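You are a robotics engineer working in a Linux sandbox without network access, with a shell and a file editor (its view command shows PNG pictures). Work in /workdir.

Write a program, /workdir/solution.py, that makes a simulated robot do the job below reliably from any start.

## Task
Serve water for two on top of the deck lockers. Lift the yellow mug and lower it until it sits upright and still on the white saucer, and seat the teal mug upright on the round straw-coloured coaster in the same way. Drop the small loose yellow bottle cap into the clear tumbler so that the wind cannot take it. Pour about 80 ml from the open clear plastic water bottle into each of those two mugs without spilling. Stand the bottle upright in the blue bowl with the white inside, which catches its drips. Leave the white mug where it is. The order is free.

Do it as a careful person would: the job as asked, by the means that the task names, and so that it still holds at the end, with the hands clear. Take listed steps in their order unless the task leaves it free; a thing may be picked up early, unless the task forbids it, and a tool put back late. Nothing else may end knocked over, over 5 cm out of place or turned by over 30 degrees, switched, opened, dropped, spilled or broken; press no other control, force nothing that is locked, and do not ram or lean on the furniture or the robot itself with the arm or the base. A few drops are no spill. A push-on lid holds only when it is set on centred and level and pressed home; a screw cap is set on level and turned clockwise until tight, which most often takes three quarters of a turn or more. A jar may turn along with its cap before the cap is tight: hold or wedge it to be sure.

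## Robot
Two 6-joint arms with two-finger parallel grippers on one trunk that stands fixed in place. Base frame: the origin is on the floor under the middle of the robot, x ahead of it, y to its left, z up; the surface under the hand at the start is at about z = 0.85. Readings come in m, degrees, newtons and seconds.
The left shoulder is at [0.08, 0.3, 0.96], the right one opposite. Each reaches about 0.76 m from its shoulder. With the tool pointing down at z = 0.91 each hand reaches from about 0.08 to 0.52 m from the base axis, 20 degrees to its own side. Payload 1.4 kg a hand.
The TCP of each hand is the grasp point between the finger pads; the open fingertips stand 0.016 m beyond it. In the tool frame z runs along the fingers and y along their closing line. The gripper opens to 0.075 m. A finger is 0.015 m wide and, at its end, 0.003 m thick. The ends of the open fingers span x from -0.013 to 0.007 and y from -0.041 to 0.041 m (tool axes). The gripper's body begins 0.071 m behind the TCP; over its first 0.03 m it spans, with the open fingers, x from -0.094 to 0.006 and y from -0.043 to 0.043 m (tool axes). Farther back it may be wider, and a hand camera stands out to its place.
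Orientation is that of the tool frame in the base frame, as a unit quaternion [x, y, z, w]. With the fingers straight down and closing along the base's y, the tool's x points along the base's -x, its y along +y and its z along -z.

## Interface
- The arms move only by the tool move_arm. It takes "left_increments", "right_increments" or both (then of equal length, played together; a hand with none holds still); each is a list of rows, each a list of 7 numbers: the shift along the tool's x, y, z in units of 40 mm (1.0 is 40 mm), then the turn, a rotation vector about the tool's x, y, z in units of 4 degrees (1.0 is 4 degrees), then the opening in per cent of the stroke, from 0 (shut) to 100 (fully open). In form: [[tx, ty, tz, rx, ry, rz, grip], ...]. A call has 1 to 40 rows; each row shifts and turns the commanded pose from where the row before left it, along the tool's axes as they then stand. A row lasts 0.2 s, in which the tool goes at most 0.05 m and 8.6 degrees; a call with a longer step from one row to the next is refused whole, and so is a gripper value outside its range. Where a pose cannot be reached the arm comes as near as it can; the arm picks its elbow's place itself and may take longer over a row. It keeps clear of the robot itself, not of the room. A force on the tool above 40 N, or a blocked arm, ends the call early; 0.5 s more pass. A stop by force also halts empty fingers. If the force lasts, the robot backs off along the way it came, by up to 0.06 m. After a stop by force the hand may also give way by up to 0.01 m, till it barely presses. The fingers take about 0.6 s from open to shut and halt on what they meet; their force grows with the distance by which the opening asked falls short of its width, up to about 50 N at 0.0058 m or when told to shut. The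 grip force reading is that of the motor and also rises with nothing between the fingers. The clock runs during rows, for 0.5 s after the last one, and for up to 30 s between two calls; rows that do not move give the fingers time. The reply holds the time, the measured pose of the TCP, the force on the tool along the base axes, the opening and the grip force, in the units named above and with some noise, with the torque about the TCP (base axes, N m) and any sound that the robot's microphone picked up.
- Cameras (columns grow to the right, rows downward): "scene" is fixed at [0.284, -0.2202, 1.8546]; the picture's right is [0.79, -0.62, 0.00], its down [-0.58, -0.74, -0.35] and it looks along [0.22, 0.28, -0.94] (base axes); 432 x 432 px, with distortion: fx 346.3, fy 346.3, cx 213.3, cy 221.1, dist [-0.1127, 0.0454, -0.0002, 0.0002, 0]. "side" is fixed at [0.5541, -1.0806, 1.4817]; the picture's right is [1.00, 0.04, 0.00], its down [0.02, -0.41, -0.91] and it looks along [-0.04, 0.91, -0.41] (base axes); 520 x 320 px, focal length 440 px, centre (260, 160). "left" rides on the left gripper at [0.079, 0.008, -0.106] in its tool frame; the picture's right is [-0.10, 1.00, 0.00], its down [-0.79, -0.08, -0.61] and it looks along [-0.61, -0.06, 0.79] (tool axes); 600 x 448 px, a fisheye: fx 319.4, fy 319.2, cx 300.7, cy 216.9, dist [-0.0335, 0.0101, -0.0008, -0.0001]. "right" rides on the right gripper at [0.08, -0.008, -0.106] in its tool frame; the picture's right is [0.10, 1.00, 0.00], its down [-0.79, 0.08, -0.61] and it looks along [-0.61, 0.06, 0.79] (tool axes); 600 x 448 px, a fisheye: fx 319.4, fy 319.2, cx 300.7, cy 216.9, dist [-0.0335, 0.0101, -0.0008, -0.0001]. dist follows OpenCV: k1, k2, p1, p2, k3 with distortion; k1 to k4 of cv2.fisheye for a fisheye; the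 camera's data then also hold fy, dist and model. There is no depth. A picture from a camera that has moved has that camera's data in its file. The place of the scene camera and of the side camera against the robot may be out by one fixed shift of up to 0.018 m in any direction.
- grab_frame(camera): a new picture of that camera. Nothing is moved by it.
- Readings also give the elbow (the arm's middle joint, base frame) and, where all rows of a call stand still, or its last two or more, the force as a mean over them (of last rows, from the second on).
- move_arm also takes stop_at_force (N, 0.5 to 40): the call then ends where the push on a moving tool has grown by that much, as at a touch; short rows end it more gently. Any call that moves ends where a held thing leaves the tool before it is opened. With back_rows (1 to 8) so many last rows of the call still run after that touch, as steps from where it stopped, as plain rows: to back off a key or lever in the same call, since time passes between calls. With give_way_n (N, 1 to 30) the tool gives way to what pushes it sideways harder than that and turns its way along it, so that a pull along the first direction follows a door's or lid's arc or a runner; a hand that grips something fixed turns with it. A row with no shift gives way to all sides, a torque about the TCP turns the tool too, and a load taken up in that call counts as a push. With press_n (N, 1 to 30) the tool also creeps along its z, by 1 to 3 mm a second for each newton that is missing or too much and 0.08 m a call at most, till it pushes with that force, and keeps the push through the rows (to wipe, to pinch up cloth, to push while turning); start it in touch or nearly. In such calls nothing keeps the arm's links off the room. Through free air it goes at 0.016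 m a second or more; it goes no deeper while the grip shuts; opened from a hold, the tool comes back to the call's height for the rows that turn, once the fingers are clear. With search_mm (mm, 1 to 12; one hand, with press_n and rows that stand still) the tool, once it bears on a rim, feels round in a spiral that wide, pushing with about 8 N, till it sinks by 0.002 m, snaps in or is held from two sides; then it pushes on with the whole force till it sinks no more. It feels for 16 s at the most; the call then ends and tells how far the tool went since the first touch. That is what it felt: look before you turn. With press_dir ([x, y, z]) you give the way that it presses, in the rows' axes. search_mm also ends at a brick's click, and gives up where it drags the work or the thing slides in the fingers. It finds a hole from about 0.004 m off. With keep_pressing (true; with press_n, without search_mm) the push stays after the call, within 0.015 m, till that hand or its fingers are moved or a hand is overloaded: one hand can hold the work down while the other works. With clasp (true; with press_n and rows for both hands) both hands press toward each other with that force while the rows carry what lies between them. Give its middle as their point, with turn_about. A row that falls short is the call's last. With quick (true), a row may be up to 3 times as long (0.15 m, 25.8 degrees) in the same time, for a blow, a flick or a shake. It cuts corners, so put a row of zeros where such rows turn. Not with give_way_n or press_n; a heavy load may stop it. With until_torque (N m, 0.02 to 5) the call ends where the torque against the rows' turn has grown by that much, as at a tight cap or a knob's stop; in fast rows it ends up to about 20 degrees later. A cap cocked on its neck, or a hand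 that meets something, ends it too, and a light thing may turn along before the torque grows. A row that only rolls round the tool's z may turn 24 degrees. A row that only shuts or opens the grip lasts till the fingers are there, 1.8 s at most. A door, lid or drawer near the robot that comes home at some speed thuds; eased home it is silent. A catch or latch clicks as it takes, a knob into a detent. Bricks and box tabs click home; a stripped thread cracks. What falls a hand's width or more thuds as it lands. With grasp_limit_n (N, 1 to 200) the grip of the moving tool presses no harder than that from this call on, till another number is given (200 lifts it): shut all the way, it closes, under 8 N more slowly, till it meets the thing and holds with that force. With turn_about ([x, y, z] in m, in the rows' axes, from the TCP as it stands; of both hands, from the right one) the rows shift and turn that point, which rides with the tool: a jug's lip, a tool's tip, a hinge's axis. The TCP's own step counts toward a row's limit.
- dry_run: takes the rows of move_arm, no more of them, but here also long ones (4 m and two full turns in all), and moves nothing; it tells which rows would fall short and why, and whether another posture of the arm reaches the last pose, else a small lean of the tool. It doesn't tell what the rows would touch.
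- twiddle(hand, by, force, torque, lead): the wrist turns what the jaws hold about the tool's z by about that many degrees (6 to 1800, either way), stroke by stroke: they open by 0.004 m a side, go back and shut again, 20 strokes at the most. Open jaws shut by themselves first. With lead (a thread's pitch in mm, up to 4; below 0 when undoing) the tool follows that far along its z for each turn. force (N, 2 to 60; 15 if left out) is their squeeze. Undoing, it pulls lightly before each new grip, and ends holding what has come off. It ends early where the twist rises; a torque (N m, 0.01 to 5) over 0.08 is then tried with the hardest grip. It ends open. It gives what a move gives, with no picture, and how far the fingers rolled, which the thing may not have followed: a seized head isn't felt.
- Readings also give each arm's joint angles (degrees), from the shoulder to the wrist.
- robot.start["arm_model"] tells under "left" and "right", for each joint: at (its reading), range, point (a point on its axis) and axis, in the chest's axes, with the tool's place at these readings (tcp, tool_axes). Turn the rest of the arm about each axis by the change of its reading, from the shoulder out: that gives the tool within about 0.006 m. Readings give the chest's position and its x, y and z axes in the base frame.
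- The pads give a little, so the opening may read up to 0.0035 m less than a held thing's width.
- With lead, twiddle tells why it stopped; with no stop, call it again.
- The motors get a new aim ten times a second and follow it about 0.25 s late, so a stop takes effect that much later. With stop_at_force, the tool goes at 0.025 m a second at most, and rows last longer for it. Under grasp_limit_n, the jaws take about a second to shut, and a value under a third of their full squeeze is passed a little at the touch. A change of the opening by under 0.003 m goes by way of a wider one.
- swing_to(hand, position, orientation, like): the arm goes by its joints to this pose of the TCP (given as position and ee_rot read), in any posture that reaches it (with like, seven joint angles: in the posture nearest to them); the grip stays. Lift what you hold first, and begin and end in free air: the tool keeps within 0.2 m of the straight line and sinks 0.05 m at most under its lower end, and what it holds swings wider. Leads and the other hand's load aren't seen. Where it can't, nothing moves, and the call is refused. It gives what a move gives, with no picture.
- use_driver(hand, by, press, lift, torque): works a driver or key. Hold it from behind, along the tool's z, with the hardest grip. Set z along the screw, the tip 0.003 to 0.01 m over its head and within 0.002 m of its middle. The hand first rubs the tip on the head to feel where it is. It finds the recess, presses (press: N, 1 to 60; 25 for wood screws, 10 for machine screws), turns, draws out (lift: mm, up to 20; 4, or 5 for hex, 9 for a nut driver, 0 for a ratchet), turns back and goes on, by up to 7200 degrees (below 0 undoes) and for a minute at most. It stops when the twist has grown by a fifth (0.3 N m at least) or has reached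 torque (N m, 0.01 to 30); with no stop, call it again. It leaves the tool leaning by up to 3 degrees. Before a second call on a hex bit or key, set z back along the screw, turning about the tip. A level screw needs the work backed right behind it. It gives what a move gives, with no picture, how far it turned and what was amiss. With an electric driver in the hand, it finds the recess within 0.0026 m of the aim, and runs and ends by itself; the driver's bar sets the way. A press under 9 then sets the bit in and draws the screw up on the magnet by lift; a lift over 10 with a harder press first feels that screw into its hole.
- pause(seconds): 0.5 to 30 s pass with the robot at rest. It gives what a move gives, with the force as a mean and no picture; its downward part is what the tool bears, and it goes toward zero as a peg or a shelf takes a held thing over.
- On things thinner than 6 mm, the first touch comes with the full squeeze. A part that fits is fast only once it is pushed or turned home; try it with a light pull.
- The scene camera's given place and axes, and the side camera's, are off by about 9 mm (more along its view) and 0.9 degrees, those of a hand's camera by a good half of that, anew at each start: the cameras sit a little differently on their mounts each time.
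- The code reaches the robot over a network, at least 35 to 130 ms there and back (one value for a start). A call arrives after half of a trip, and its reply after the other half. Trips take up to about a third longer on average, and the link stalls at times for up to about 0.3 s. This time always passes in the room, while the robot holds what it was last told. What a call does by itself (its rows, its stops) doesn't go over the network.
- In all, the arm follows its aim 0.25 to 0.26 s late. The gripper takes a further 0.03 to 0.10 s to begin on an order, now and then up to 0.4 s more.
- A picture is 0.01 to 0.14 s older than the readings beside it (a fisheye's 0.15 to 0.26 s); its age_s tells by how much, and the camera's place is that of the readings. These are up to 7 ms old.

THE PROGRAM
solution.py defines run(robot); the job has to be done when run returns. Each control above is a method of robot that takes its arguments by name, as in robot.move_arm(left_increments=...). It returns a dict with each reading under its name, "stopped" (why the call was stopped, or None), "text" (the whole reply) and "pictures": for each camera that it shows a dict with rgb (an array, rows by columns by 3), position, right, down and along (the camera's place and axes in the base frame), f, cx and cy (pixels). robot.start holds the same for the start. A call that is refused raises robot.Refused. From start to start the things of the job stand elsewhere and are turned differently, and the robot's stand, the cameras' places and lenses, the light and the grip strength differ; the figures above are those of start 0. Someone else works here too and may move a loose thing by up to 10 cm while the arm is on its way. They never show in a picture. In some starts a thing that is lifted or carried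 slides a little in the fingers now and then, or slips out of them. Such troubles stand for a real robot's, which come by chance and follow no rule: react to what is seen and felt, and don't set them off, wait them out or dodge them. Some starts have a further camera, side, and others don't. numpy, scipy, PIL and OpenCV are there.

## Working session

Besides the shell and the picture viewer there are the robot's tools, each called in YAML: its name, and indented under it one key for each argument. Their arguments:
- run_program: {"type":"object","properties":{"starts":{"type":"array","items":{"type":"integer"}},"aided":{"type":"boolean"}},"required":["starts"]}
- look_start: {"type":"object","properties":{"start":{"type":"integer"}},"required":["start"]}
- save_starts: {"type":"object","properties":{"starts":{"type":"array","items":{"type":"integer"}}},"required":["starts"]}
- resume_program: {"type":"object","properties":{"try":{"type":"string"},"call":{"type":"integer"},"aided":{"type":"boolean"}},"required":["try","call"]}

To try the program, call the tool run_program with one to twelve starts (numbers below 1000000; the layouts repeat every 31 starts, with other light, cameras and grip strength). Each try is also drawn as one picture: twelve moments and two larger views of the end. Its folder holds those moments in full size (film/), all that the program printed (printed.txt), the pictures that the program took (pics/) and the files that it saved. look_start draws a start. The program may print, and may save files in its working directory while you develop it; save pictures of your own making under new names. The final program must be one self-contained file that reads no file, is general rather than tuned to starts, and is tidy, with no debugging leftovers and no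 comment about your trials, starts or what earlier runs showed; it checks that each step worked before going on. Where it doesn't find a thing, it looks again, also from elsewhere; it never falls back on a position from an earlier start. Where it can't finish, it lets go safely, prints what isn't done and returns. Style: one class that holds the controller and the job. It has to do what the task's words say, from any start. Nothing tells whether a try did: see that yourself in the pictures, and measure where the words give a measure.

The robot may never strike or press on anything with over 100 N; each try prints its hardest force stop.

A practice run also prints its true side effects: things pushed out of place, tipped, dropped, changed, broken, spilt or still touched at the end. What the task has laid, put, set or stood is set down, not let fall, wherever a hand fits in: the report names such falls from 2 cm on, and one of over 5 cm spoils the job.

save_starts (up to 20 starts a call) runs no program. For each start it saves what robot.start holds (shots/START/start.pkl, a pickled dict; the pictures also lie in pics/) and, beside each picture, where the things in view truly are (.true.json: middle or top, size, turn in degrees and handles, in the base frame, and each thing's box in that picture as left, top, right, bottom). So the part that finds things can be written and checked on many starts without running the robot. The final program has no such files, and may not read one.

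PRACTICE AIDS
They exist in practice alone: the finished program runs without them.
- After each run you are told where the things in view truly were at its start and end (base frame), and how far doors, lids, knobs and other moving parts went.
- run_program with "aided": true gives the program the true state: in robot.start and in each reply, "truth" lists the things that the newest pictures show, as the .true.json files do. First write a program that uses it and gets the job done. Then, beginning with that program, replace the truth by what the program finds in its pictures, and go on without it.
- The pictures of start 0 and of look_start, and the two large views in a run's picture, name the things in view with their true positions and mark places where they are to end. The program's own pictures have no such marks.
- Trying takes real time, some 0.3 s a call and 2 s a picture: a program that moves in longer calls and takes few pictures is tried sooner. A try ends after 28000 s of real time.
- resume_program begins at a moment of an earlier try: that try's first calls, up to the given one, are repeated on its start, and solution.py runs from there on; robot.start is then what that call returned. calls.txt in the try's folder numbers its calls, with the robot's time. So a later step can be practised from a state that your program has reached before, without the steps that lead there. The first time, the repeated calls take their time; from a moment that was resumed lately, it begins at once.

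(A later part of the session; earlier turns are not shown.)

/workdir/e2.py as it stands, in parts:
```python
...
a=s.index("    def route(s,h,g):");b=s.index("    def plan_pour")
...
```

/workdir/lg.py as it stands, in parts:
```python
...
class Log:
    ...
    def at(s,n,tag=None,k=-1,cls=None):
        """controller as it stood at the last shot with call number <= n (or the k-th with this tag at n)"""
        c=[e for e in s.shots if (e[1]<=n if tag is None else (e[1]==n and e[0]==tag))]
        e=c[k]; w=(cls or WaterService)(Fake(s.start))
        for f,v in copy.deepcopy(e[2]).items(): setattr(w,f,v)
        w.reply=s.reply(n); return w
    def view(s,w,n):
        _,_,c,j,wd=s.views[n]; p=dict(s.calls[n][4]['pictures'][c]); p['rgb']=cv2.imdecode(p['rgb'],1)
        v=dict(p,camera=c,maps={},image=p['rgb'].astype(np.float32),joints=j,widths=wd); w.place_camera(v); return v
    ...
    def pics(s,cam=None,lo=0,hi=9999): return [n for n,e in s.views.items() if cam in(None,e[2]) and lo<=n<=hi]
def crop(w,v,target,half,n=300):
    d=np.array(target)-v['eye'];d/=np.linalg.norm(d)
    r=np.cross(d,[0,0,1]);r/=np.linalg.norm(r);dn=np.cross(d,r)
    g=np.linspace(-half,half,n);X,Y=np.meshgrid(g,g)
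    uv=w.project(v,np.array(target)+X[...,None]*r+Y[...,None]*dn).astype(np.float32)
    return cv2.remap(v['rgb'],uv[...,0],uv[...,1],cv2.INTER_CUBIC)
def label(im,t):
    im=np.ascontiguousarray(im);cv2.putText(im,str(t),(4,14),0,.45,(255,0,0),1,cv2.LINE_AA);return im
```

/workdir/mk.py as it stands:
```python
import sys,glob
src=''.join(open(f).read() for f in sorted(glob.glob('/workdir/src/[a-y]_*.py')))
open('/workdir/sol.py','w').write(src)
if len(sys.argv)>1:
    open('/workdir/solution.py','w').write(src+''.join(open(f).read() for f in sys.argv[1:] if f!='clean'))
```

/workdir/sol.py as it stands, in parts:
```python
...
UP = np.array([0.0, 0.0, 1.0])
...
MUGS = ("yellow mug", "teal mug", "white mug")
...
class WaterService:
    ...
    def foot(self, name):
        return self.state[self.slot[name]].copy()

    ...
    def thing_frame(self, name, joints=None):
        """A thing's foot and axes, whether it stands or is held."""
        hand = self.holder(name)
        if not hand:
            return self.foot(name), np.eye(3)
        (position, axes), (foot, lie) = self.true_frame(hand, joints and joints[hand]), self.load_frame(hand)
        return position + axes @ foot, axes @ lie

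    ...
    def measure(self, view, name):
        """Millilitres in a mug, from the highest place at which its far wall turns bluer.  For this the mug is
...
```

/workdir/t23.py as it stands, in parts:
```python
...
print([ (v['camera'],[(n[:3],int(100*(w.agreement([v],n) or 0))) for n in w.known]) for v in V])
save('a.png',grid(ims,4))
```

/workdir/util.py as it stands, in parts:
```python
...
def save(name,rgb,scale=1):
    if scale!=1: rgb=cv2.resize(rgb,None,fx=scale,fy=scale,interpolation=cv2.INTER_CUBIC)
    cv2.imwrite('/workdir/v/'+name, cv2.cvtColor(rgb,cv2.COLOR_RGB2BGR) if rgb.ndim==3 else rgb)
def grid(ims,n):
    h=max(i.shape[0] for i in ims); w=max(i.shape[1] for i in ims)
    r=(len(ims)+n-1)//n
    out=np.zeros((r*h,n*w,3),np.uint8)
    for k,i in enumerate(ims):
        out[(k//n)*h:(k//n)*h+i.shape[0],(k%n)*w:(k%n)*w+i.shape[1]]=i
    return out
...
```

```bash
cd /workdir; cat src/g_job.py
```

```text
    # ------------------------------------------------------------------ picking and placing

    def goal_of(self, name):
        """Where the thing's foot is let go of; the cap is dropped from just inside the tumbler's rim."""
        seat, height = SEATS[name]
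        if seat not in self.known:
            raise RuntimeError(f"the {seat} was not found")
        return self.foot(seat) + (0.08 if name == "cap" else height) * UP

    def seated(self, name):
        seat = SEATS[name][0]
        if name not in self.known or seat not in self.known:
            return name not in self.sought
        leeway = {"cap": 0.03, "bottle": 0.018}.get(name, 0.014)
        return bool(np.hypot(*(self.foot(name) - self.foot(seat))[:2]) < leeway)

    def slipped(self, hand):
        """Whether a hand's load has slid so far that it is better grasped anew."""
        name, now, first = self.held[hand], self.load_frame(hand), self.first_hold[hand]
        turned = name == "bottle" and now[1][:, 2] @ first[1][:, 2] < np.cos(8 * DEG)
        return turned or name != "cap" and self.hold_height(now) > self.hold_height(first) + 0.012

    def close_in(self, hand, name, pose_now, cameras):
        """Goes to a pose that depends on where a thing is, looking on the way and on arrival."""
        self.travel(hand, pose_now(), short=0.1)
        on_the_way = self.look(hand, "scene")
        seen = name and self.sees(on_the_way, name)
        self.travel(hand, pose_now())
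        for _ in range(4):
            self.settle(hand, 0.012)
            views = self.look(*cameras)
            if name and not self.sees(views, name) and (self.doubted(views, name) or not seen):
                raise RuntimeError(f"the {name} is not where it was")
            pose = pose_now()
            miss = np.linalg.norm((pose - self.true_pose(hand)) * SCALE)
            if miss < 0.03:
                self.glide(hand, pose, 0.003)
            else:
                self.travel(hand, pose)
            if miss < 0.016:
                return
        raise RuntimeError(f"the {hand} hand does not come to rest")

    def pick(self, name, goal, plan=None):
        """Takes hold of a thing in a way that suits the goal too, and lifts it.  Gives the hand."""
        if self.holder(name):
            return self.holder(name)
        if name not in self.known:
            raise RuntimeError(f"the {name} was not found")
        plan = plan or self.plan_grasp(name, goal)
        if not plan:
            raise RuntimeError(f"no grasp suits the {name}")
        hand, grasp = plan[:2]
        opening, _, (least, most), force, weight = GRIPS[name]
        self.park(OTHER[hand])
        self.opening[hand] = opening
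        self.close_in(hand, name, lambda: sum(self.grasp_poses(name, self.foot(name), grasp)), [hand])
        if self.contact_clearance(hand, name, self.foot(name), grasp, self.obstacles(skip=[name]), -0.003) < -0.004:
            raise RuntimeError(f"something is in the way of the {name}")
        self.beside[hand] = name
        pose, back = self.grasp_poses(name, self.foot(name), grasp)
        self.glide(hand, pose + 0.5 * back, 0.003)
        self.look(hand)
        if np.linalg.norm(self.grasp_poses(name, self.foot(name), grasp)[0] - pose) > 0.012:
            raise RuntimeError(f"the {name} has moved")
        self.glide(hand, self.grasp_poses(name, self.foot(name), grasp)[0])
        self.grip(hand, 0.0, 7, grasp_limit_n=force)
        if not least < self.reply[hand + "_width"] < most:
            raise RuntimeError(f"the grasp missed the {name}")
        self.take_load(hand, name)
        self.lift(hand, weight + 0.0098 * (self.water.get(name, 0) - (name == "bottle") * sum(self.water.values())))
        if self.slipped(hand):
            self.set_aside(hand)
            raise RuntimeError(f"the {name} slipped as it was lifted")
        return hand

    def lift(self, hand, weight):
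        """Takes up the load's weight, raises it clear, and learns the true weight from the sag."""
        name, start = self.held[hand], self.as_pose(*self.true_frame(hand, self.wanted[hand]))
        foot, upward = self.thing_frame(name)[0], np.r_[UP, 0, 0, 0]
        rise, shares = self.hover_height(name, foot), np.r_[0, 0, 0, np.linspace(0.15, 1, 6), 1]
        joints = self.joints_for(hand, start + np.outer(shares * rise, upward))[0]
        self.weight[hand], self.trim[hand] = weight, np.zeros(6)
        self.play(hand, joints, weight * np.minimum(np.arange(1, 11) / 4, 1))
        if name != "cap":
            sag = self.sag(hand, joints[-1])
            self.weight[hand] += np.clip((joints[-1] - self.read_joints(hand)) @ sag / (sag @ sag), -0.7, 1.5)
            self.play(hand, joints[[-1, -1]])
        self.look(hand)
        lacking = foot[2] + rise - self.thing_frame(name)[0][2]
        if lacking > 0.008:
            self.glide(hand, self.true_pose(hand) + lacking * upward, 0.005)

    def place(self, hand, goal_now):
        """Sets the hand's load down upright at the goal, lets go, backs off and sees that it stands."""
        name, cameras = self.held[hand], [hand]

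        def pose_at(rise):
            return self.carry_poses(self.load_frame(hand), goal_now() + (rise + edge_drop()) * UP, *stance)

        def edge_drop():
            return BODIES[name][0][0] * np.hypot(*stance[1][:2, 2])

        def hover():
            nonlocal stance
            stance, gap = self.plan_placing(hand, goal_now())
            if gap < -0.004:
                raise RuntimeError(f"there is no way to set the {name} down there")
            return pose_at(self.hover_height(name, goal_now()))

        stance = None
        if hover()[4] < 35 * DEG:
            cameras = [hand, "scene"] + self.watch_placing(hand, goal_now(), hover())
        else:
            self.park(OTHER[hand])
        self.close_in(hand, None, hover, cameras)
        if name == "cap":
            self.glide(hand, pose_at(0), 0.003)
        else:
            self.glide(hand, pose_at(0.014), 0.003)
            self.look(*cameras)
            if np.linalg.norm((pose_at(0.014) - self.true_pose(hand)) * SCALE) > 0.02:
                self.lift(hand, self.weight[hand])
                raise RuntimeError(f"the {name} is not over its place")
            self.glide(hand, pose_at(0.008))
            self.lower(hand, pose_at(-0.002))
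            if name == "bottle":
                self.look(hand)
            miss = self.thing_frame(name)[0] - goal_now()
            if miss[2] > edge_drop() + 0.009 or name == "bottle" and np.hypot(*miss[:2]) > 0.008:
                self.lift(hand, self.weight[hand])
                raise RuntimeError(f"the {name} came to rest off its place")
        self.drop_load(hand)
        self.step_back(hand)
        if not self.sees(self.look(*dict.fromkeys(cameras + ["scene"])), name):
            raise RuntimeError(f"the {name} does not show where it was let go")

    def lower(self, hand, pose):
        """Comes down on the support and hands the load's weight over to it."""
        start = self.wanted[hand]
        joints = start + np.minimum(np.arange(1, 13) / 5, 1)[:, None] * (self.joints_for(hand, pose)[0] - start)
        weight, self.weight[hand] = self.weight[hand], 0.0
        self.play(hand, joints, weight * np.clip(np.arange(9, -3, -1) / 6, 0, 1))
        self.weight[hand] = weight

    def step_back(self, hand):
        """Opens the fingers and draws them off the thing that they were round."""
        name, self.beside[hand] = self.beside[hand], None
        self.wanted[hand], self.trim[hand] = self.read_joints(hand), np.zeros(6)
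        self.grip(hand, GRIPS[name].opening if name != "cap" else max(self.opening[hand], 0.039), 5)
        pose = self.true_pose(hand)
        self.follow(hand, np.array([pose, pose + self.grasp_poses(name, pose[:3], pose[3:])[1]]), 0.05)

    def watch_placing(self, hand, goal, pose):
        """Brings the other hand's camera to bear on the goal, if it can.  Gives the cameras that then see it."""
        other = OTHER[hand]
        way = self.route(hand, self.true_pose(hand), pose, self.own_spheres(hand), self.obstacles(), True)
        if way is None:
            raise RuntimeError(f"the {hand} arm has no free way")
        arm = self.arm_spheres(hand, way[np.linspace(0, len(way) - 1, 6).astype(int)], self.own_spheres(hand))[0]
        targets = goal + np.outer([0.09, 0.05], UP)
        for elevations, distance in (((30, 42, 55), 0.3), ((20, 32, 45), 0.42)):
            watch = self.plan_view(other, targets, elevations, distance, arm, self.obstacles(), 0.03)
            if watch is not None and not self.held[other]:
                self.travel(other, watch)
                return [other]
        self.park(other)
        return []

    def seat(self, name, plan=None):
        """Brings a thing to where it is to end."""
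        self.empty_hands(but=name)
        hand = self.holder(name)
        if hand and (self.slipped(hand) or self.plan_placing(hand, self.goal_of(name))[1] < -0.002):
            self.set_aside(hand)
        if not self.seated(name):
            self.place(self.pick(name, self.goal_of(name), plan), lambda: self.goal_of(name))
        if not self.seated(name):
            raise RuntimeError(f"the {name} is not in its place")
        if name == "cap" and name in self.sought:
            self.sought.remove(name)
            self.forget(name)

    def empty_hands(self, but=None):
        for hand in SIDE:
            if self.held[hand] not in (None, but):
                self.set_aside(hand)

    def standing_pose(self, hand):
        """The pose at which the hand's load stands right below where it is: upright, if the arm reaches that."""
        name, pose = self.held[hand], self.true_pose(hand)
        foot = self.thing_frame(name)[0]
        upright = self.carry_poses(self.load_frame(hand), self.resting(name, foot), pose[3])
        if self.joints_for(hand, upright)[1] > 0:
            return upright
        return pose + np.r_[self.resting(name, foot) - foot, 0, 0, 0]

    def let_go(self, hand):
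        """Stands the hand's load down right below where it is, and opens."""
        if self.held[hand]:
            self.glide(hand, self.standing_pose(hand) + np.r_[0.008 * UP, 0, 0, 0], 0.004)
            self.look(hand, *self.fixed)
            self.lower(hand, self.standing_pose(hand))
            self.drop_load(hand)
            self.step_back(hand)
            self.look(hand, "scene")

    def set_aside(self, hand):
        """Puts the hand's load down: right there if it has slipped and there is room, else on the nearest free spot."""
        name, pose = self.held[hand], self.standing_pose(hand)
        poses = np.array([pose, pose + self.grasp_poses(name, pose[:3], pose[3:])[1]])
        room = min(self.clearance(hand, pose, self.own_spheres(hand), self.obstacles(), floor=0.0),
                   *self.clearance(hand, poses, self.hand_spheres(GRIPS[name].opening), self.obstacles()))
        if self.slipped(hand) and room > -0.004:
            return self.let_go(hand)
        for spot in self.free_spots(name, self.thing_frame(name)[0])[:40]:
            if self.plan_placing(hand, spot)[1] > 0.004:
                return self.place(hand, lambda: spot)
        raise RuntimeError(f"there is no free spot for the {name}")

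    # ------------------------------------------------------------------ pouring

    def thirsty(self):
        """The mugs that are still to be filled."""
        return [name for name, volume in self.water.items() if volume < SERVING - 12]

    def prepare(self, name):
        """Brings an empty mug to where the bottle can be poured into it: its seat if that will do."""
        self.empty_hands()
        if name not in self.known:
            raise RuntimeError(f"the {name} was not found")
        spots = self.free_spots(name, np.array([0.55, 0.05, TOP]))[:25]
        choices = [(self.goal_of(name), 0.05), (self.foot(name), 0)] + [(spot, 0.05) for spot in spots[:8]]
        for spot, peak in choices[self.seated(name):] + [(spot, 1) for spot in [self.goal_of(name), *spots]]:
            room = self.pourable(name, spot, 0.012 if peak == 0 else 0.016)
            plan = room is not None and peak and self.plan_grasp(name, spot)
            if room is not None and (not peak or plan and plan.peak < peak):
                self.pour_room[name] = room
                if plan and spot[2] > TOP + 0.002:
                    self.seat(name, plan)
                elif plan:
                    self.place(self.pick(name, spot, plan), lambda: spot)
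                return
        raise RuntimeError(f"there is no place to fill the {name}")

    def pourable(self, name, spot, margin):
        """The room that a pour would take with the mug at this spot; None if it or the other mug's can't be made."""
        body = np.array([[spot[0], spot[1], 0.05, spot[2] + 0.09]]), np.zeros((0, 4))
        for other, room in self.pour_room.items():
            if other != name and other in self.thirsty() and self.gaps(room, body) < 0.005:
                return None
        pose = self.grasp_poses("bottle", np.zeros(3), np.array([0, GRIPS["bottle"].pitches[1] * DEG, 0]))[0]
        plan = self.plan_pour(name, spot, (-pose[:3] @ self.axes(pose), self.axes(pose).T), margin)
        return plan and plan[2]

    def measure(self, view, name):
        """Millilitres in a mug, from the highest place at which its far wall turns bluer.  For this the mug is
        fitted to the one picture alone."""
        view, slot, before = dict(view), self.slot[name], (self.state.copy(), self.covariance.copy())
        self.covariance[slot, slot] += 0.004 ** 2 * np.eye(3)
        self.fit([view], [name], before[0])
        foot, heights = self.foot(name), np.arange(-0.002, 0.084, 0.0005)
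        self.state, self.covariance = before
        away = np.arctan2(*(foot - view["eye"])[1::-1]) + np.linspace(-45, 45, 31) * DEG
        points = foot + MUG_BORE * self.heading(away)[:, None] + heights[:, None] * UP
        rays = view["eye"] - points
        crossings = points + rays * (0.088 - heights[:, None]) / rays[..., 2:] - foot
        colours = self.sample(cv2.GaussianBlur(view["image"], (0, 0), 0.8), self.project(view, points), 0) + 4
        blue = np.log(colours[..., 2] / colours[..., 0])
        shows = np.hypot(crossings[..., 0], crossings[..., 1]) < MUG_BORE - 0.002
        steps = np.median(np.where(shows[:, :-6], blue[:, :-6] - blue[:, 6:], 0), axis=0)
        strong = heights[3:-3][steps > max(0.05, 0.45 * steps.max())]
        if not len(strong):
            return 0.0
        weights = np.maximum(steps - 0.04, 0) * (np.abs(heights[3:-3] - strong[-1] + 0.002) < 0.004)
        return max(0.0, (heights[3:-3] @ weights / weights.sum() - MUG_FLOOR) * np.pi * MUG_BORE ** 2 * 1e6)

    def bottle_slipped(self):
        """Whether the bottle has run so far down that the fingers are near its shoulder."""
        return self.held["right"] == "bottle" and self.hold_height(self.load_frame("right")) > 0.12

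    def check_bottle(self, views=()):
        """Lets a pour go on only with a good hold on the bottle, and with the bottle seen where it is aimed from."""
        if self.bottle_slipped():
            raise RuntimeError("the bottle has slipped in the fingers")
        if views and (self.doubted([view for view in views if view["camera"] == "left"], "bottle")
                      or not self.sees([view for view in views if view["camera"] in SIDE], "bottle")):
            raise RuntimeError("the bottle does not show where it is believed to be")

    def tilt_joints(self, name, pour, tilts):
        """The right arm's joints with the bottle at these tilts and its lip on the way to or over the mug."""
        poses = self.pour_poses(self.load_frame("right"), self.foot(name), pour, tilts)
        joints, room = self.joints_for("right", poses)
        if room[tilts < 90 * DEG].min() < -3 * DEG:
            raise RuntimeError("the pour is out of reach")
        return joints

    def fill(self, name):
        """Pours a serving into a mug while the left hand's camera watches the water rise."""
        if name not in self.thirsty():
            return
        self.empty_hands(but=None if self.bottle_slipped() else "bottle")
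        if name not in self.known:
            raise RuntimeError(f"the {name} was not found")
        self.pick("bottle", self.goal_of("bottle"))
        self.check_bottle()
        plans = (self.plan_pour(name, self.foot(name), self.load_frame("right"), margin)
                 for margin in (0.01, 0.007, 0.004, 0.003))
        plan = next(filter(None, plans), None)
        if not plan:
            raise RuntimeError(f"the bottle does not reach the {name}")
        pour, watch, _ = plan

        def upright():
            return self.pour_poses(self.load_frame("right"), self.foot(name), pour, np.zeros(1))[0]

        planned = self.foot(name)
        self.opening["left"] = STROKE
        self.park("left")
        self.travel("right", upright(), short=0.1)
        self.look("scene", "right")
        self.check_bottle()
        self.travel("right", upright())
        self.settle("right", 0.004)
        self.travel("left", watch)
        views = self.look("left", "right")
        if np.linalg.norm(self.foot(name) - planned) > 0.025 or not self.sees(views[:1], name):
            raise RuntimeError(f"the {name} has moved")
        self.check_bottle(views)
        tilts = DRY_TILT * np.sin(np.linspace(0.03, 1, 24) * np.pi / 2) ** 2
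        self.play("right", self.tilt_joints(name, pour, tilts))
        try:
            self.pour(name, pour)
        finally:
            if self.held["right"]:
                self.play("right", self.tilt_joints(name, pour, tilts[::-1]))
        if name in self.thirsty():
            raise RuntimeError(f"the {name} holds too little")

    def aim_lip(self, name, pour):
        """Brings the tilted bottle's lip over the mug by sight.  Gives the joints for the tilts beyond."""
        planned = self.foot(name)
        for _ in range(2):
            self.settle("right")
            views = self.look("right", "left")
            if np.linalg.norm(self.foot(name) - planned) > 0.015 or not self.sees(views[1:], name):
                raise RuntimeError(f"the {name} has moved")
            path = self.tilt_joints(name, pour, POUR_TILTS)
            self.play("right", np.linspace(self.wanted["right"], path[0], 4)[1:])
        self.check_bottle(views)
        self.settle("right")
        return path

    def lip_miss(self, name, pour, joints):
        """How far the bottle's lip, at these joints, is from where a pour begins."""
        pose = self.pour_poses(self.load_frame("right"), self.foot(name), pour, POUR_TILTS[:1])[0]
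        (position, axes), (foot, lie) = self.true_frame("right", joints), self.load_frame("right")
        return np.linalg.norm(position - pose[:3] + (axes - self.axes(pose)) @ (foot + 0.213 * lie[:, 2]))

    def due_tilt(self):
        """About the tilt at which the bottle, less what the mugs hold, begins to run."""
        return FIRST_FLOW + sum(self.water.values()) / (1.3 * YIELD)

    def pour(self, name, pour):
        """Pours in splashes, each a little steeper than the last, and measures the still water in between."""
        path, tilt, gain = self.aim_lip(name, pour), self.onset, 0.0
        while tilt < min(self.due_tilt() + 7 * DEG, POUR_TILTS[-1]):
            self.splash(path, tilt, 16 if self.water[name] < SERVING - 15 else 9)
            self.onset, views = tilt - DEG, self.look("left", "right")
            if not self.sees(views[:1], name):
                raise RuntimeError(f"the {name} is out of sight")
            gain = max(self.measure(views[0], name) - self.water[name], 0)
            self.water[name] += gain
            self.weight["right"] -= 0.0098 * gain
            tilt += np.clip((SERVING - self.water[name] - 0.5 * gain) / YIELD, -1.5 * DEG, 2.2 * DEG)
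            if self.water[name] > SERVING - 5:
                return
            self.check_bottle(views)
            if self.lip_miss(name, pour, path[0]) > 0.007:
                path, tilt = self.aim_lip(name, pour), tilt - 2 * DEG

    def splash(self, path, tilt, rows):
        """Tilts the bottle that far, lets it run for so many rows, tilts it back and lets the water calm."""
        shares = np.r_[np.sin(np.arange(1, 9) * np.pi / 16), np.ones(rows), 0.8, 0.5, 0.2, np.zeros(22)]
        tilts = DRY_TILT + shares * (tilt - DRY_TILT)
        self.play("right", np.array([np.interp(tilts, POUR_TILTS, joint) for joint in path.T]).T)

    # ------------------------------------------------------------------ the job

    def wake(self):
        """Backs the hands away from the lockers and finds how their cameras sit."""
        for hand in SIDE:
            self.sweep(hand, self.polar(hand, 0, 0.22, 0.97, 90))
            for azimuth in (20, 35, 50):
                self.sweep(hand, self.polar(hand, azimuth, 0.38, 1.12, -3, yaw=-20))
                if self.calibrate_mount(self.snap(hand)):
                    break
            self.sweep(hand, self.polar(hand, *PARKED))

    def survey(self):
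        """Finds the things in the fixed cameras' pictures and in those of the hands, from place after place."""
        views = [self.snap(camera) for camera in self.fixed]
        unseen = {name for name in self.sought if not self.holder(name) and self.misses[name] < 4}
        guessed = [name for name in PLAIN
                   if name in unseen and name not in self.known and self.locate(name, views[:1], least=0.36)]
        for view in views:
            self.absorb(view)
        for lookouts in LOOKOUTS:
            for hand in SIDE:
                if hand in lookouts and not self.held[hand]:
                    self.tried(self.travel, hand, self.polar(hand, *lookouts[hand]))
            pictures = self.look(*SIDE)[:2] + views
            for view in pictures:
                self.place_camera(view)
            while guessed:
                self.forget(guessed.pop())
            unseen -= {name for name in self.known if self.sees(pictures, name)}
            unseen -= {name for name in self.sought if name in unseen and self.locate(name, pictures)}
            for name in set(MUGS) & set(self.known):
                for view in pictures:
                    self.vote_handle(view, name)
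            if not unseen:
                return
            for hand in SIDE:
                self.park(hand)
        for name in unseen:
            self.forget(name)
            self.misses[name] += 1

    def recover(self):
        """Clears the view after a mishap and looks at everything anew."""
        for hand in SIDE:
            if self.beside[hand] and not self.held[hand]:
                self.step_back(hand)
                self.look(hand, "scene")
        for hand in SIDE:
            self.tried(self.park, hand)
        self.onset = min(self.onset, self.due_tilt() - 9 * DEG)
        self.survey()

    def tried(self, step, *arguments):
        """Runs a step and tells whether it went well."""
        try:
            step(*arguments)
        except (RuntimeError, np.linalg.LinAlgError, self.robot.Refused) as trouble:
            print(f"{self.reply['t']:.0f} s: {trouble}")
            return False
        return True

    def attempt(self, step, *arguments):
        """Tries a step a few times, with a fresh look at everything in between.  Tells whether it went well."""
        for _ in range(3):
            if self.tried(step, *arguments):
                return True
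            self.tried(self.recover)
        return False

    def undone(self):
        return ([f"the {name} is not on or in the {seat}" for name, (seat, _) in SEATS.items() if not self.seated(name)]
                + [f"the {name} holds {volume:.0f} ml" for name, volume in self.water.items()
                   if abs(volume - SERVING) > 12])

    def serve(self):
        self.tried(self.wake)
        self.attempt(self.survey)
        for last_round in (False, False, True):
            self.attempt(self.seat, "cap")
            ready = [name for name in self.thirsty() if self.attempt(self.prepare, name)]
            for name in sorted(ready, key=lambda name: np.linalg.norm(self.foot(name) - BASE * [1, -1, 1])):
                self.attempt(self.fill, name)
            for name in ("bottle", "teal mug", "yellow mug"):
                if last_round or name not in self.thirsty():
                    self.attempt(self.seat, name)
            self.attempt(self.empty_hands)
            for hand in SIDE:
                self.attempt(self.let_go, hand)
                self.attempt(self.park, hand)
            self.attempt(self.look, *self.fixed)
            if not self.undone():
                break
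        print("Not done: " + "; ".join(self.undone()) if self.undone() else "Water is served.")


def run(robot):
    WaterService(robot).serve()
```

```bash
cd /workdir; cat src/a_const.py; cat lg.py; for s in 208 205 203; do echo == $s; grep "splash\|measure\|aim_lip" runs/025_start$s/log.txt | cut -c1-150; done
```

```text
"""Serves water for two on the deck lockers.

The things are tracked by fitting their outlines to the pictures.  The same filter estimates where the
cameras and the hands truly are, so every grasp and placing is aimed by sight just before it is made.
Lengths are in metres and angles in radians.  A pose is (x, y, z, azimuth, pitch, roll) of a TCP.
"""
from collections import Counter, namedtuple
from itertools import product

import cv2
import numpy as np
from scipy.spatial.transform import Rotation

DEG = np.pi / 180
UP = np.array([0.0, 0.0, 1.0])
BALL = np.array([(np.cos(a) * np.cos(b), np.sin(a) * np.cos(b), np.sin(b))
                 for a in np.arange(8) * np.pi / 4 for b in np.arange(-2, 3) * np.pi / 4])
TOP = 0.85
SIDE = {"left": 1, "right": -1}
OTHER = {"left": "right", "right": "left"}
SCALE = np.array([1, 1, 1, 0.25, 0.25, 0.25])

# The arms.  Joints are ordered base, shoulder, elbow, wrist pitch, wrist yaw, roll.
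BASE = np.array([0.06, 0.3, 0.96])
UPPER_ARM, FOREARM, WRIST = 0.264, np.array([-0.06, 0.245]), 0.074
TOOL = np.array([0.044, 0.0, 0.1663])
JOINT_RANGE = np.array([[-140, -80, 16, -88, -88, -118], [140, 115, 173, 88, 88, 118]]) * DEG
JOINT_LOW = np.array([-120, -60, 17, -79, -82, -112]) * DEG
JOINT_HIGH = np.array([120, 110, 168, 85, 82, 112]) * DEG
# An arm reaches this far from shoulder to wrist; a pose up to SHORTFALL beyond that is taken as nearly as it goes.
LONGEST, SHORTFALL = 0.5095, 0.008
# The joints' stiffness in N m per radian, and the most by which a hand that is free trails its aim.
STIFFNESS, LONGEST_SAG = np.array([80.0, 80.0, 80.0, 10.0, 10.0, 10.0]), 0.09
STROKE = 0.075
APEX = np.array([0.003, 0.0, 0.016])

# Places for a hand: azimuth and radius from its arm's base, height, pitch, and perhaps yaw and roll.
PARKED = (55, 0.3, 1.1, 60)
LOOKOUTS = [dict.fromkeys(SIDE, (-10, 0.3, 1.12, 66)), {"left": (-30, 0.4, 1.13, 55)}, {"right": (-30, 0.4, 1.13, 55)},
            dict.fromkeys(SIDE, (0, 0.45, 1.16, 45, 0, -90))]

# Spheres (x, y, z, radius) round a finger, with y counted from its pad, and round the rest of a hand.
FINGER = np.array([[-0.001, 0.002, 0.009, 0.008], [-0.004, 0.007, -0.012, 0.011], [-0.008, 0.011, -0.033, 0.015],
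                   [-0.011, 0.016, -0.052, 0.019], [-0.048, 0.012, -0.048, 0.020]])
PALM = np.array([[-0.012, 0.022, -0.075, 0.024], [-0.012, -0.022, -0.075, 0.024], [-0.08, 0.022, -0.072, 0.026],
                 [-0.08, -0.022, -0.072, 0.026], [-0.044, 0, -0.11, 0.035], [-0.044, 0, -0.166, 0.04],
                 [0.015, 0, -0.117, 0.012], [0.048, 0, -0.117, 0.012], [0.083, 0, -0.115, 0.018]])
# Corners of a finger, and its two edges as the hand's camera sees them, from the tip back.
FINGER_HULL = np.array([[0.007, 0, 0.017], [-0.01, 0, 0.017], [0.007, 0.004, 0.017], [-0.066, 0, -0.04],
                        [-0.1, 0, -0.06], [0.007, 0, -0.06], [0.007, 0.034, -0.06], [0.007, 0.018, -0.022]])
FINGER_EDGES = np.array([[[-0.010, 0, 0.0049], [-0.016, 0, -0.0021], [-0.024, 0.0006, -0.0101],
                          [-0.032, 0.0013, -0.0181], [-0.040, 0.002, -0.0261]],
                         [[0.006, 0.0059, 0.0039], [0.006, 0.0073, -0.0041], [0.006, 0.0089, -0.0121],
                          [0.006, 0.0121, -0.0201], [0.006, 0.0155, -0.0281]]])

# Colour channels: weights of red, green and blue, and the step that makes a clear edge.
CHANNELS = {"yellow": ([0.5, 0.5, -1.0], 40), "teal": ([-0.6, 1.0, -0.4], 12), "white": ([0.6, 0.4, 0.0], 40),
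            "red": ([1.0, 0.0, 0.0], 20), "green": ([-0.5, 1.0, -0.5], 10), "pale": ([1.0, 0.0, -0.45], 12),
            "blue": ([-0.5, -0.5, 1.0], 25), "band": ([0.5, 0.5, -1.0], 40)}
AGAINST_DARK = ("white", "red", "pale")
BEHIND = 2.2

# Outlines: (kind, radius, height, channel, sign).  A "ring" is seen whole, "top" and "foot" are the arcs that
# bound a body, "face" is an arc across its front, "side" its two flanks; sign 1 is stronger inside or above.
OUTLINES = {
    "bowl": [("ring", 0.0649, 0.0561, "red", 1), ("ring", 0.0636, 0.0566, "blue", -1)],
    "saucer": [("ring", 0.0753, 0.0189, "white", 1)],
    "yellow mug": [("top", 0.0396, 0.089, "yellow", 1), ("side", 0.038, (0.01, 0.08), "yellow", 1),
                   ("foot", 0.0365, 0.0025, "yellow", 1), ("ring", 0.0346, 0.0864, "yellow", -1)],
    "teal mug": [("top", 0.0396, 0.089, "teal", 1), ("side", 0.038, (0.01, 0.08), "teal", 1),
                 ("foot", 0.0365, 0.0025, "teal", 1), ("ring", 0.0353, 0.0869, "teal", -1)],
    "coaster": [("ring", 0.0475, 0.0024, "yellow", 1)],
    "bottle": [("side", 0.0323, (0.01, 0.135), "pale", 1), ("foot", 0.0312, 0.002, "pale", 1),
               ("face", 0.0328, 0.0617, "green", 1), ("side", 0.0328, (0.064, 0.078), "green", 1),
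               ("top", 0.0164, 0.1988, "band", 1), ("foot", 0.0154, 0.1964, "band", 1)],
    "white mug": [("top", 0.0398, 0.0884, "white", 1), ("side", 0.0384, (0.01, 0.08), "white", 1),
                  ("foot", 0.0371, 0.0023, "white", 1)],
    "cap": [("top", 0.0152, 0.0112, "yellow", 1), ("foot", 0.0151, 0.0, "yellow", 1)],
    "tumbler": [("top", 0.0378, 0.09, "pale", 1), ("side", 0.0394, (0.06, 0.088), "pale", 1),
                ("foot", 0.0384, 0.0513, "pale", 1)],
}
# Bodies as upright cylinders (radius, height).
BODIES = {"saucer": [(0.075, 0.02)], "bowl": [(0.068, 0.059)], "coaster": [(0.047, 0.005)],
          "yellow mug": [(0.039, 0.088)], "teal mug": [(0.039, 0.088)], "white mug": [(0.039, 0.088)],
          "bottle": [(0.032, 0.16), (0.02, 0.213)], "tumbler": [(0.04, 0.092)], "cap": [(0.016, 0.013)]}
# Where each thing is to end, and how high above the lockers it rests there.
SEATS = {"cap": ("tumbler", 0.012), "teal mug": ("coaster", 0.005), "yellow mug": ("saucer", 0.006),
         "bottle": ("bowl", 0.007)}
AREA = (np.array([0.61, -0.02, TOP]), (0.25, 0.57))
MUGS = ("yellow mug", "teal mug", "white mug")
HANDLE = np.array([[0.050, 0.072], [0.063, 0.069], [0.072, 0.058], [0.072, 0.044], [0.064, 0.030], [0.050, 0.022]])
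# Things that the scene camera alone finds, and the edge evidence that shows a thing to be in its place.
PLAIN = ("bowl", "saucer", "yellow mug", "teal mug", "coaster", "cap")
SURE = {**dict.fromkeys(OUTLINES, 0.35), "bottle": 0.22}

# Grasps: opening, the tool's pitch (least, best, most, in degrees), range of the held width, force, weight.
Grip = namedtuple("Grip", "opening pitches widths force weight")
GRIPS = {"cap": Grip(0.055, (45, 66, 70), (0.02, 0.036), 15, 0.0),
         "bottle": Grip(STROKE, (4, 12, 20), (0.05, 0.068), 45, 4.6),
         **dict.fromkeys(MUGS[:2], Grip(0.04, (15, 62, 62), (0.0008, 0.02), 200, 2.5))}
# The bottle tapers: its widths at the neck and on the shoulder, and the heights at which it has them.
TAPER = ([0.026, 0.05], [0.19, 0.148])
# How widely the bottle may slide in the fingers: down its own axis, along the tool's y and z, and about its three axes.
BOTTLE_SLIDES = np.array([0.025, 0.001, 0.006, DEG, 8 * DEG, DEG])
# A way to take a thing: the hand, the grasp, how good it is, and how high the thing must rise on its way.
Plan = namedtuple("Plan", "hand grasp merit peak")

# Pouring: millilitres to a mug, and to a splash for each radian more; a tilt at which nothing flows, that at which
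# the full bottle begins to run, and those that are planned for; how far out the soft arm can hold the full bottle,
# and a mug's inner radius and floor.
SERVING, YIELD, DRY_TILT, FIRST_FLOW = 80.0, 12.5 / DEG, 66 * DEG, 80 * DEG
POUR_TILTS = np.linspace(DRY_TILT, 100 * DEG, 35)
BOTTLE_REACH, MUG_BORE, MUG_FLOOR = 0.665, 0.0345, 0.006

"""offline loader for dbg logs"""
import pickle,copy,numpy as np,cv2,glob,sys
import sol
from sol import *
from util import save,grid,virt
from off import draw,named
np.set_printoptions(precision=1,suppress=True,linewidth=200)
class Fake:
    Refused=KeyError
    def __init__(s,start): s.start=start;s.next=None
    def grab_frame(s,camera): return s.next
class Log:
    def __init__(s,run):
        if not run.startswith('/'): run=sorted(glob.glob(f'/workdir/runs/{run}'))[-1]
        s.start,s.log=pickle.load(open(run+'/log.pkl','rb'))
        s.calls={e[1]:e for e in s.log if e[0]=='call'}
        s.views={e[1]:e for e in s.log if e[0]=='view'}
        s.shots=[e for e in s.log if e[0] not in('call','view')]
        w=WaterService(Fake(s.start));held={};first={}
        for e in s.shots:
            if 'first_hold' in e[2]: continue
            for h,n in e[2]['held'].items():
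                if n and held.get(h)!=n: w.state=e[2]['state'];first[h]=w.load_frame(h)
                held[h]=n
            e[2]['first_hold']=dict(first)
    def reply(s,n):
        while n>0 and 'left_position' not in s.calls[n][4]: n-=1
        return s.calls[n][4] if n else s.start
    def at(s,n,tag=None,k=-1,cls=None):
        """controller as it stood at the last shot with call number <= n (or the k-th with this tag at n)"""
        c=[e for e in s.shots if (e[1]<=n if tag is None else (e[1]==n and e[0]==tag))]
        e=c[k]; w=(cls or WaterService)(Fake(s.start))
        for f,v in copy.deepcopy(e[2]).items(): setattr(w,f,v)
        w.reply=s.reply(n); return w
    def view(s,w,n):
        _,_,c,j,wd=s.views[n]; p=dict(s.calls[n][4]['pictures'][c]); p['rgb']=cv2.imdecode(p['rgb'],1)
        v=dict(p,camera=c,maps={},image=p['rgb'].astype(np.float32),joints=j,widths=wd); w.place_camera(v); return v
    def truth(s,n): return s.calls[n][4].get('truth',[])
    def pics(s,cam=None,lo=0,hi=9999): return [n for n,e in s.views.items() if cam in(None,e[2]) and lo<=n<=hi]
def crop(w,v,target,half,n=300):
    d=np.array(target)-v['eye'];d/=np.linalg.norm(d)
    r=np.cross(d,[0,0,1]);r/=np.linalg.norm(r);dn=np.cross(d,r)
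    g=np.linspace(-half,half,n);X,Y=np.meshgrid(g,g)
    uv=w.project(v,np.array(target)+X[...,None]*r+Y[...,None]*dn).astype(np.float32)
    return cv2.remap(v['rgb'],uv[...,0],uv[...,1],cv2.INTER_CUBIC)
def label(im,t):
    im=np.ascontiguousarray(im);cv2.putText(im,str(t),(4,14),0,.45,(255,0,0),1,cv2.LINE_AA);return im
== 208
156 304.4  aim_lip yellow mug [ 370.9 1619.6   36.2]
166 316.0  splash . 71.0 16
170 327.0  measure yellow mug 2.8 W 4.5 tilt 64.9 [65]
170 327.0  splash . 73.2 16
174 340.4  measure yellow mug 1.6 W 4.4 tilt 65.1 [65]
174 340.4  splash . 75.4 16
178 353.4  measure yellow mug 3.9 W 4.4 tilt 65.3 [65]
178 353.4  splash . 77.6 16
182 367.0  measure yellow mug 2.4 W 4.4 tilt 65.1 [65]
182 367.0  splash . 79.8 16
186 380.3  measure yellow mug 1.8 W 4.4 tilt 65.1 [65]
186 380.3  splash . 82.0 16
190 393.0  measure yellow mug 37.1 W 4.4 tilt 65.0 [65]
190 393.0  splash . 84.1 16
194 406.5  measure yellow mug 70.7 W 4.1 tilt 65.4 [65]
194 406.5  splash . 83.5 9
198 418.7  measure yellow mug 75.3 W 3.8 tilt 65.1 [65]
209 455.6  aim_lip teal mug [ 435.  1780.    50.3]
222 471.1  splash . 82.5 16
226 482.1  measure teal mug 70.4 W 3.7 tilt 66.1 [66]
226 482.1  splash . 81.0 9
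232 494.3  measure teal mug 75.9 W 3.0 tilt 65.6 [66]
== 205
178 355.8  aim_lip yellow mug [ 542.5 1791.3   36.1]
188 367.7  splash . 71.0 16
192 378.8  measure yellow mug 0.0 W 4.5 tilt 66.6 [67]
192 378.8  splash . 73.2 16
196 392.9  measure yellow mug 0.0 W 4.5 tilt 66.6 [67]
196 392.9  splash . 75.4 16
200 407.0  measure yellow mug 0.0 W 4.5 tilt 66.4 [67]
200 407.0  splash . 77.6 16
204 420.8  measure yellow mug 0.0 W 4.5 tilt 66.7 [67]
204 420.8  splash . 79.8 16
208 434.6  measure yellow mug 31.1 W 4.5 tilt 66.4 [67]
208 434.6  splash . 82.0 16
212 448.5  measure yellow mug 67.5 W 4.2 tilt 66.0 [67]
212 448.5  splash . 81.5 9
216 460.9  measure yellow mug 69.6 W 3.9 tilt 65.9 [67]
216 460.9  splash . 82.3 9
220 473.5  measure yellow mug 76.9 W 3.9 tilt 65.9 [67]
230 507.8  aim_lip teal mug [ 323.1 1501.9   35.8]
240 518.4  splash . 81.3 16
244 529.6  measure teal mug 62.3 W 3.7 tilt 66.5 [66]
244 529.6  splash . 80.2 16
248 543.2  measure teal mug 64.3 W 3.0 tilt 66.7 [66]
248 543.2  splash . 81.4 16
252 556.0  measure teal mug 64.3 W 3.0 tilt 66.5 [66]
252 556.0  splash . 82.6 16
256 568.9  measure teal mug 63.8 W 3.0 tilt 66.3 [66]
256 568.9  splash . 83.9 16
260 582.4  measure teal mug 63.9 W 3.0 tilt 66.2 [66]
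260 582.4  splash . 85.2 16
264 595.2  measure teal mug 55.1 W 3.0 tilt 66.1 [66]
264 595.2  splash . 86.4 16
268 608.6  measure teal mug 66.1 W 3.0 tilt 66.3 [66]
268 608.6  splash . 87.5 9
272 620.3  measure teal mug 81.7 W 3.0 tilt 65.9 [65]
== 203
197 388.6  aim_lip yellow mug [ 467.2 1717.3   36.1]
207 399.7  splash . 71.0 16
211 410.7  measure yellow mug 7.7 W 4.1 tilt 67.3 [66]
211 410.7  splash . 73.2 16
215 423.8  measure yellow mug 8.8 W 4.0 tilt 67.6 [66]
215 423.8  splash . 75.4 16
219 437.6  measure yellow mug 7.0 W 4.0 tilt 67.7 [66]
219 437.6  splash . 77.6 16
223 451.2  measure yellow mug 7.2 W 4.0 tilt 67.7 [66]
223 451.2  splash . 79.8 16
227 464.9  measure yellow mug 30.5 W 4.0 tilt 65.4 [65]
227 464.9  aim_lip yellow mug [ 467.2 1717.3   36.1]
237 478.2  splash . 80.0 16
241 489.3  measure yellow mug 32.1 W 3.8 tilt 65.8 [66]
241 489.3  splash . 82.2 16
245 502.8  measure yellow mug 63.3 W 3.8 tilt 65.9 [66]
245 502.8  splash . 82.3 16
249 516.4  measure yellow mug 73.5 W 3.5 tilt 65.9 [66]
249 516.4  splash . 82.4 9
253 528.3  measure yellow mug 80.3 W 3.4 tilt 66.0 [66]
264 563.8  aim_lip teal mug [ 290.8 1515.3   37.7]
279 579.7  splash . 81.4 16
285 590.7  measure teal mug 5.1 W 3.3 tilt 65.0 [65]
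285 590.7  splash . 83.6 16
291 606.0  measure teal mug 6.4 W 3.3 tilt 64.8 [65]
291 606.0  splash . 85.8 16
297 621.5  measure teal mug 36.2 W 3.3 tilt 64.8 [65]
297 621.5  splash . 88.0 16
303 636.3  measure teal mug 81.3 W 3.0 tilt 64.6 [64]
```

```bash
cd /workdir; cat > mz.py <<'EOF'
import sys
from lg import *
# usage: mz.py RUN [mug word]: crops of each measure picture
L=Log(sys.argv[1]); ims=[]
word=sys.argv[2] if len(sys.argv)>2 else ''
for e in L.shots:
    if e[0]!='measure': continue
    n=e[1]; w=L.at(n,'measure')
    k=[p for p in L.pics('left',0,n)][-1]
    v=L.view(w,k)
    name=min(MUGS[:2],key=lambda m:np.linalg.norm(w.foot(m)[:2]-(w.thing_frame('bottle')[0]+0.21*w.thing_frame('bottle')[1][:,2])[:2]))
    if word not in name: continue
    m=w.measure(v,name)
    ims.append(label(crop(w,v,w.foot(name)+0.06*UP,0.07,360),f'{n} {m:.0f}'))
save('v/a.png',grid(ims,4)) if False else None
import util,inspect
print(inspect.signature(util.save),inspect.signature(util.grid))
save(grid(ims,4),'v/a.png') if 'im' in list(inspect.signature(util.save).parameters)[0] else save('v/a.png',grid(ims,4))
EOF
cat util.py | head -30; python mk.py >/dev/null; OMP_NUM_THREADS=1 python mz.py 025_start208
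```

```text
import pickle, json, numpy as np, cv2, os
def load(i):
    s=pickle.load(open(f'/workdir/shots/{i}/start.pkl','rb'))
    return s
def truth(i,cam='scene'):
    return json.load(open(f'/workdir/shots/{i}/pics/000_{cam}.true.json'))['things']
def save(name,rgb,scale=1):
    if scale!=1: rgb=cv2.resize(rgb,None,fx=scale,fy=scale,interpolation=cv2.INTER_CUBIC)
    cv2.imwrite('/workdir/v/'+name, cv2.cvtColor(rgb,cv2.COLOR_RGB2BGR) if rgb.ndim==3 else rgb)
def grid(ims,n):
    h=max(i.shape[0] for i in ims); w=max(i.shape[1] for i in ims)
    r=(len(ims)+n-1)//n
    out=np.zeros((r*h,n*w,3),np.uint8)
    for k,i in enumerate(ims):
        out[(k//n)*h:(k//n)*h+i.shape[0],(k%n)*w:(k%n)*w+i.shape[1]]=i
    return out
def project(c,P):
    P=np.asarray(P,float)-c['position']
    x,y,z=P@c['right'],P@c['down'],P@c['along']
    fx,fy=c['f'],c.get('fy',c['f'])
    if c.get('model')=='fisheye':
        r=np.hypot(x,y)+1e-12;t=np.arctan2(r,z);k=c['dist'];t2=t*t
        s=t*(1+t2*(k[0]+t2*(k[1]+t2*(k[2]+t2*k[3]))))/r
        u,v=x*s,y*s
    else:
        u,v=x/z,y/z
        if 'dist' in c:
            k1,k2,p1,p2,k3=c['dist'];r2=u*u+v*v;s=1+r2*(k1+r2*(k2+r2*k3))
            u,v=u*s+2*p1*u*v+p2*(r2+2*u*u),v*s+p1*(r2+2*v*v)+2*p2*u*v
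    return np.stack([c['cx']+fx*u,c['cy']+fy*v],-1)
(name, rgb, scale=1) (ims, n)
```

```bash
cd /workdir; python - <<'EOF'
s=open('mz.py').read()
s=s[:s.index("save('v/a.png',grid(ims,4)) if False")]+"save('a.png',grid(ims,4))\n"
open('mz.py','w').write(s)
EOF
OMP_NUM_THREADS=1 python mz.py 025_start208
```

```text
(no output)
```

View /workdir/v/a.png

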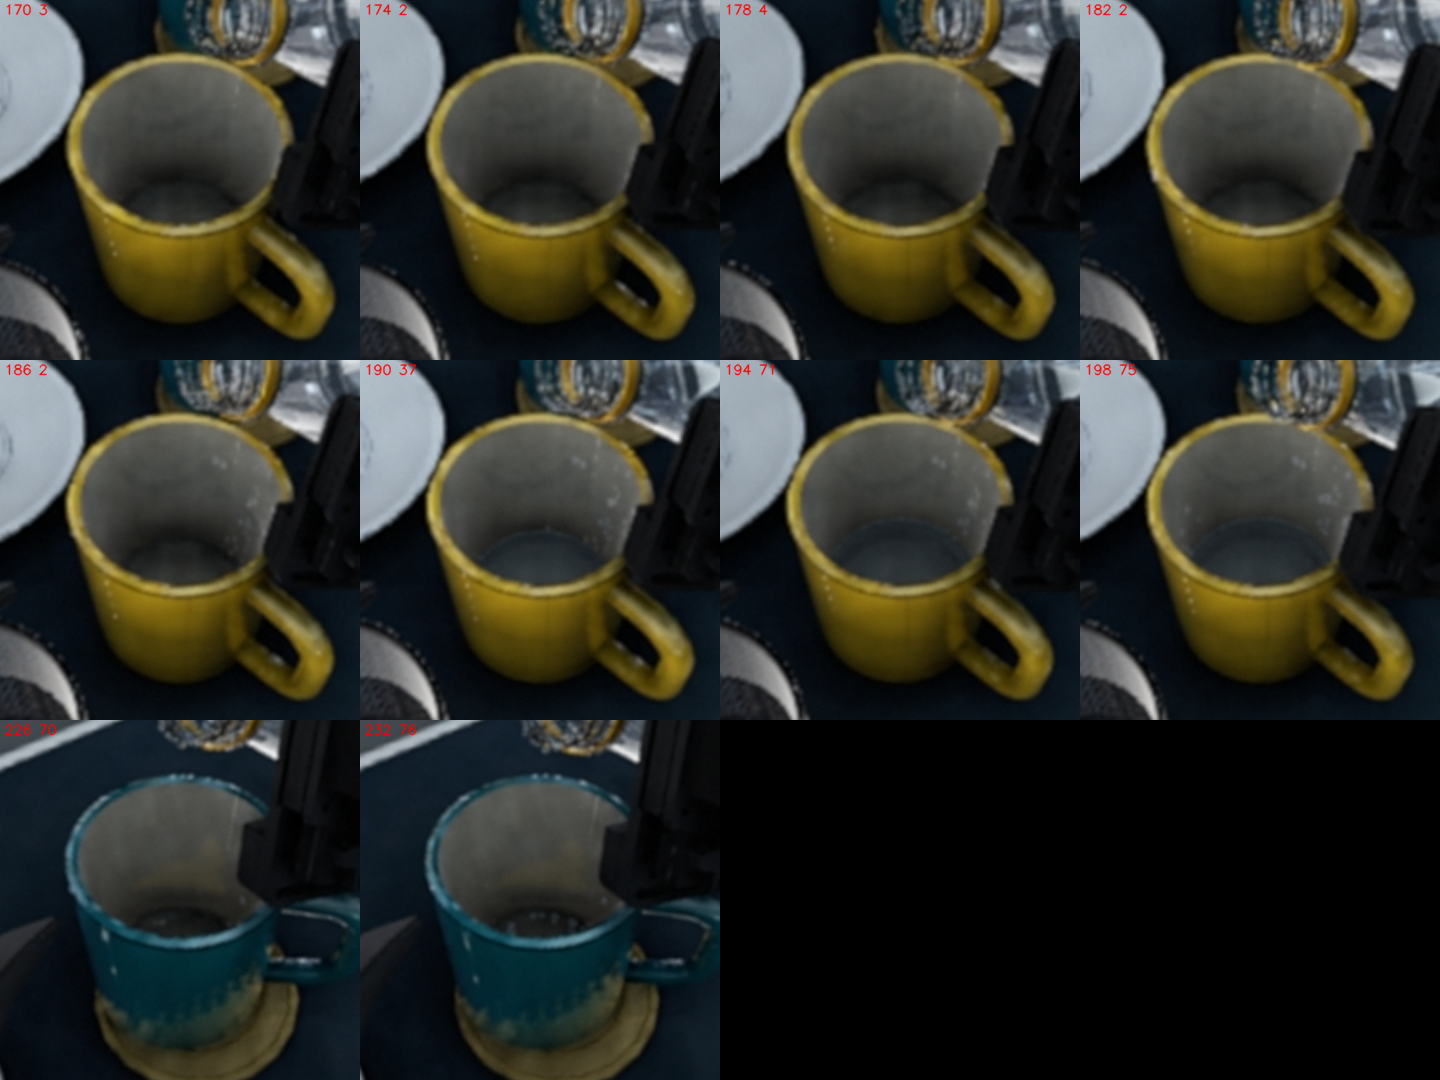

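```bash
cd /workdir; OMP_NUM_THREADS=1 python mz.py 025_start205 teal
```

```text
(no output)
```

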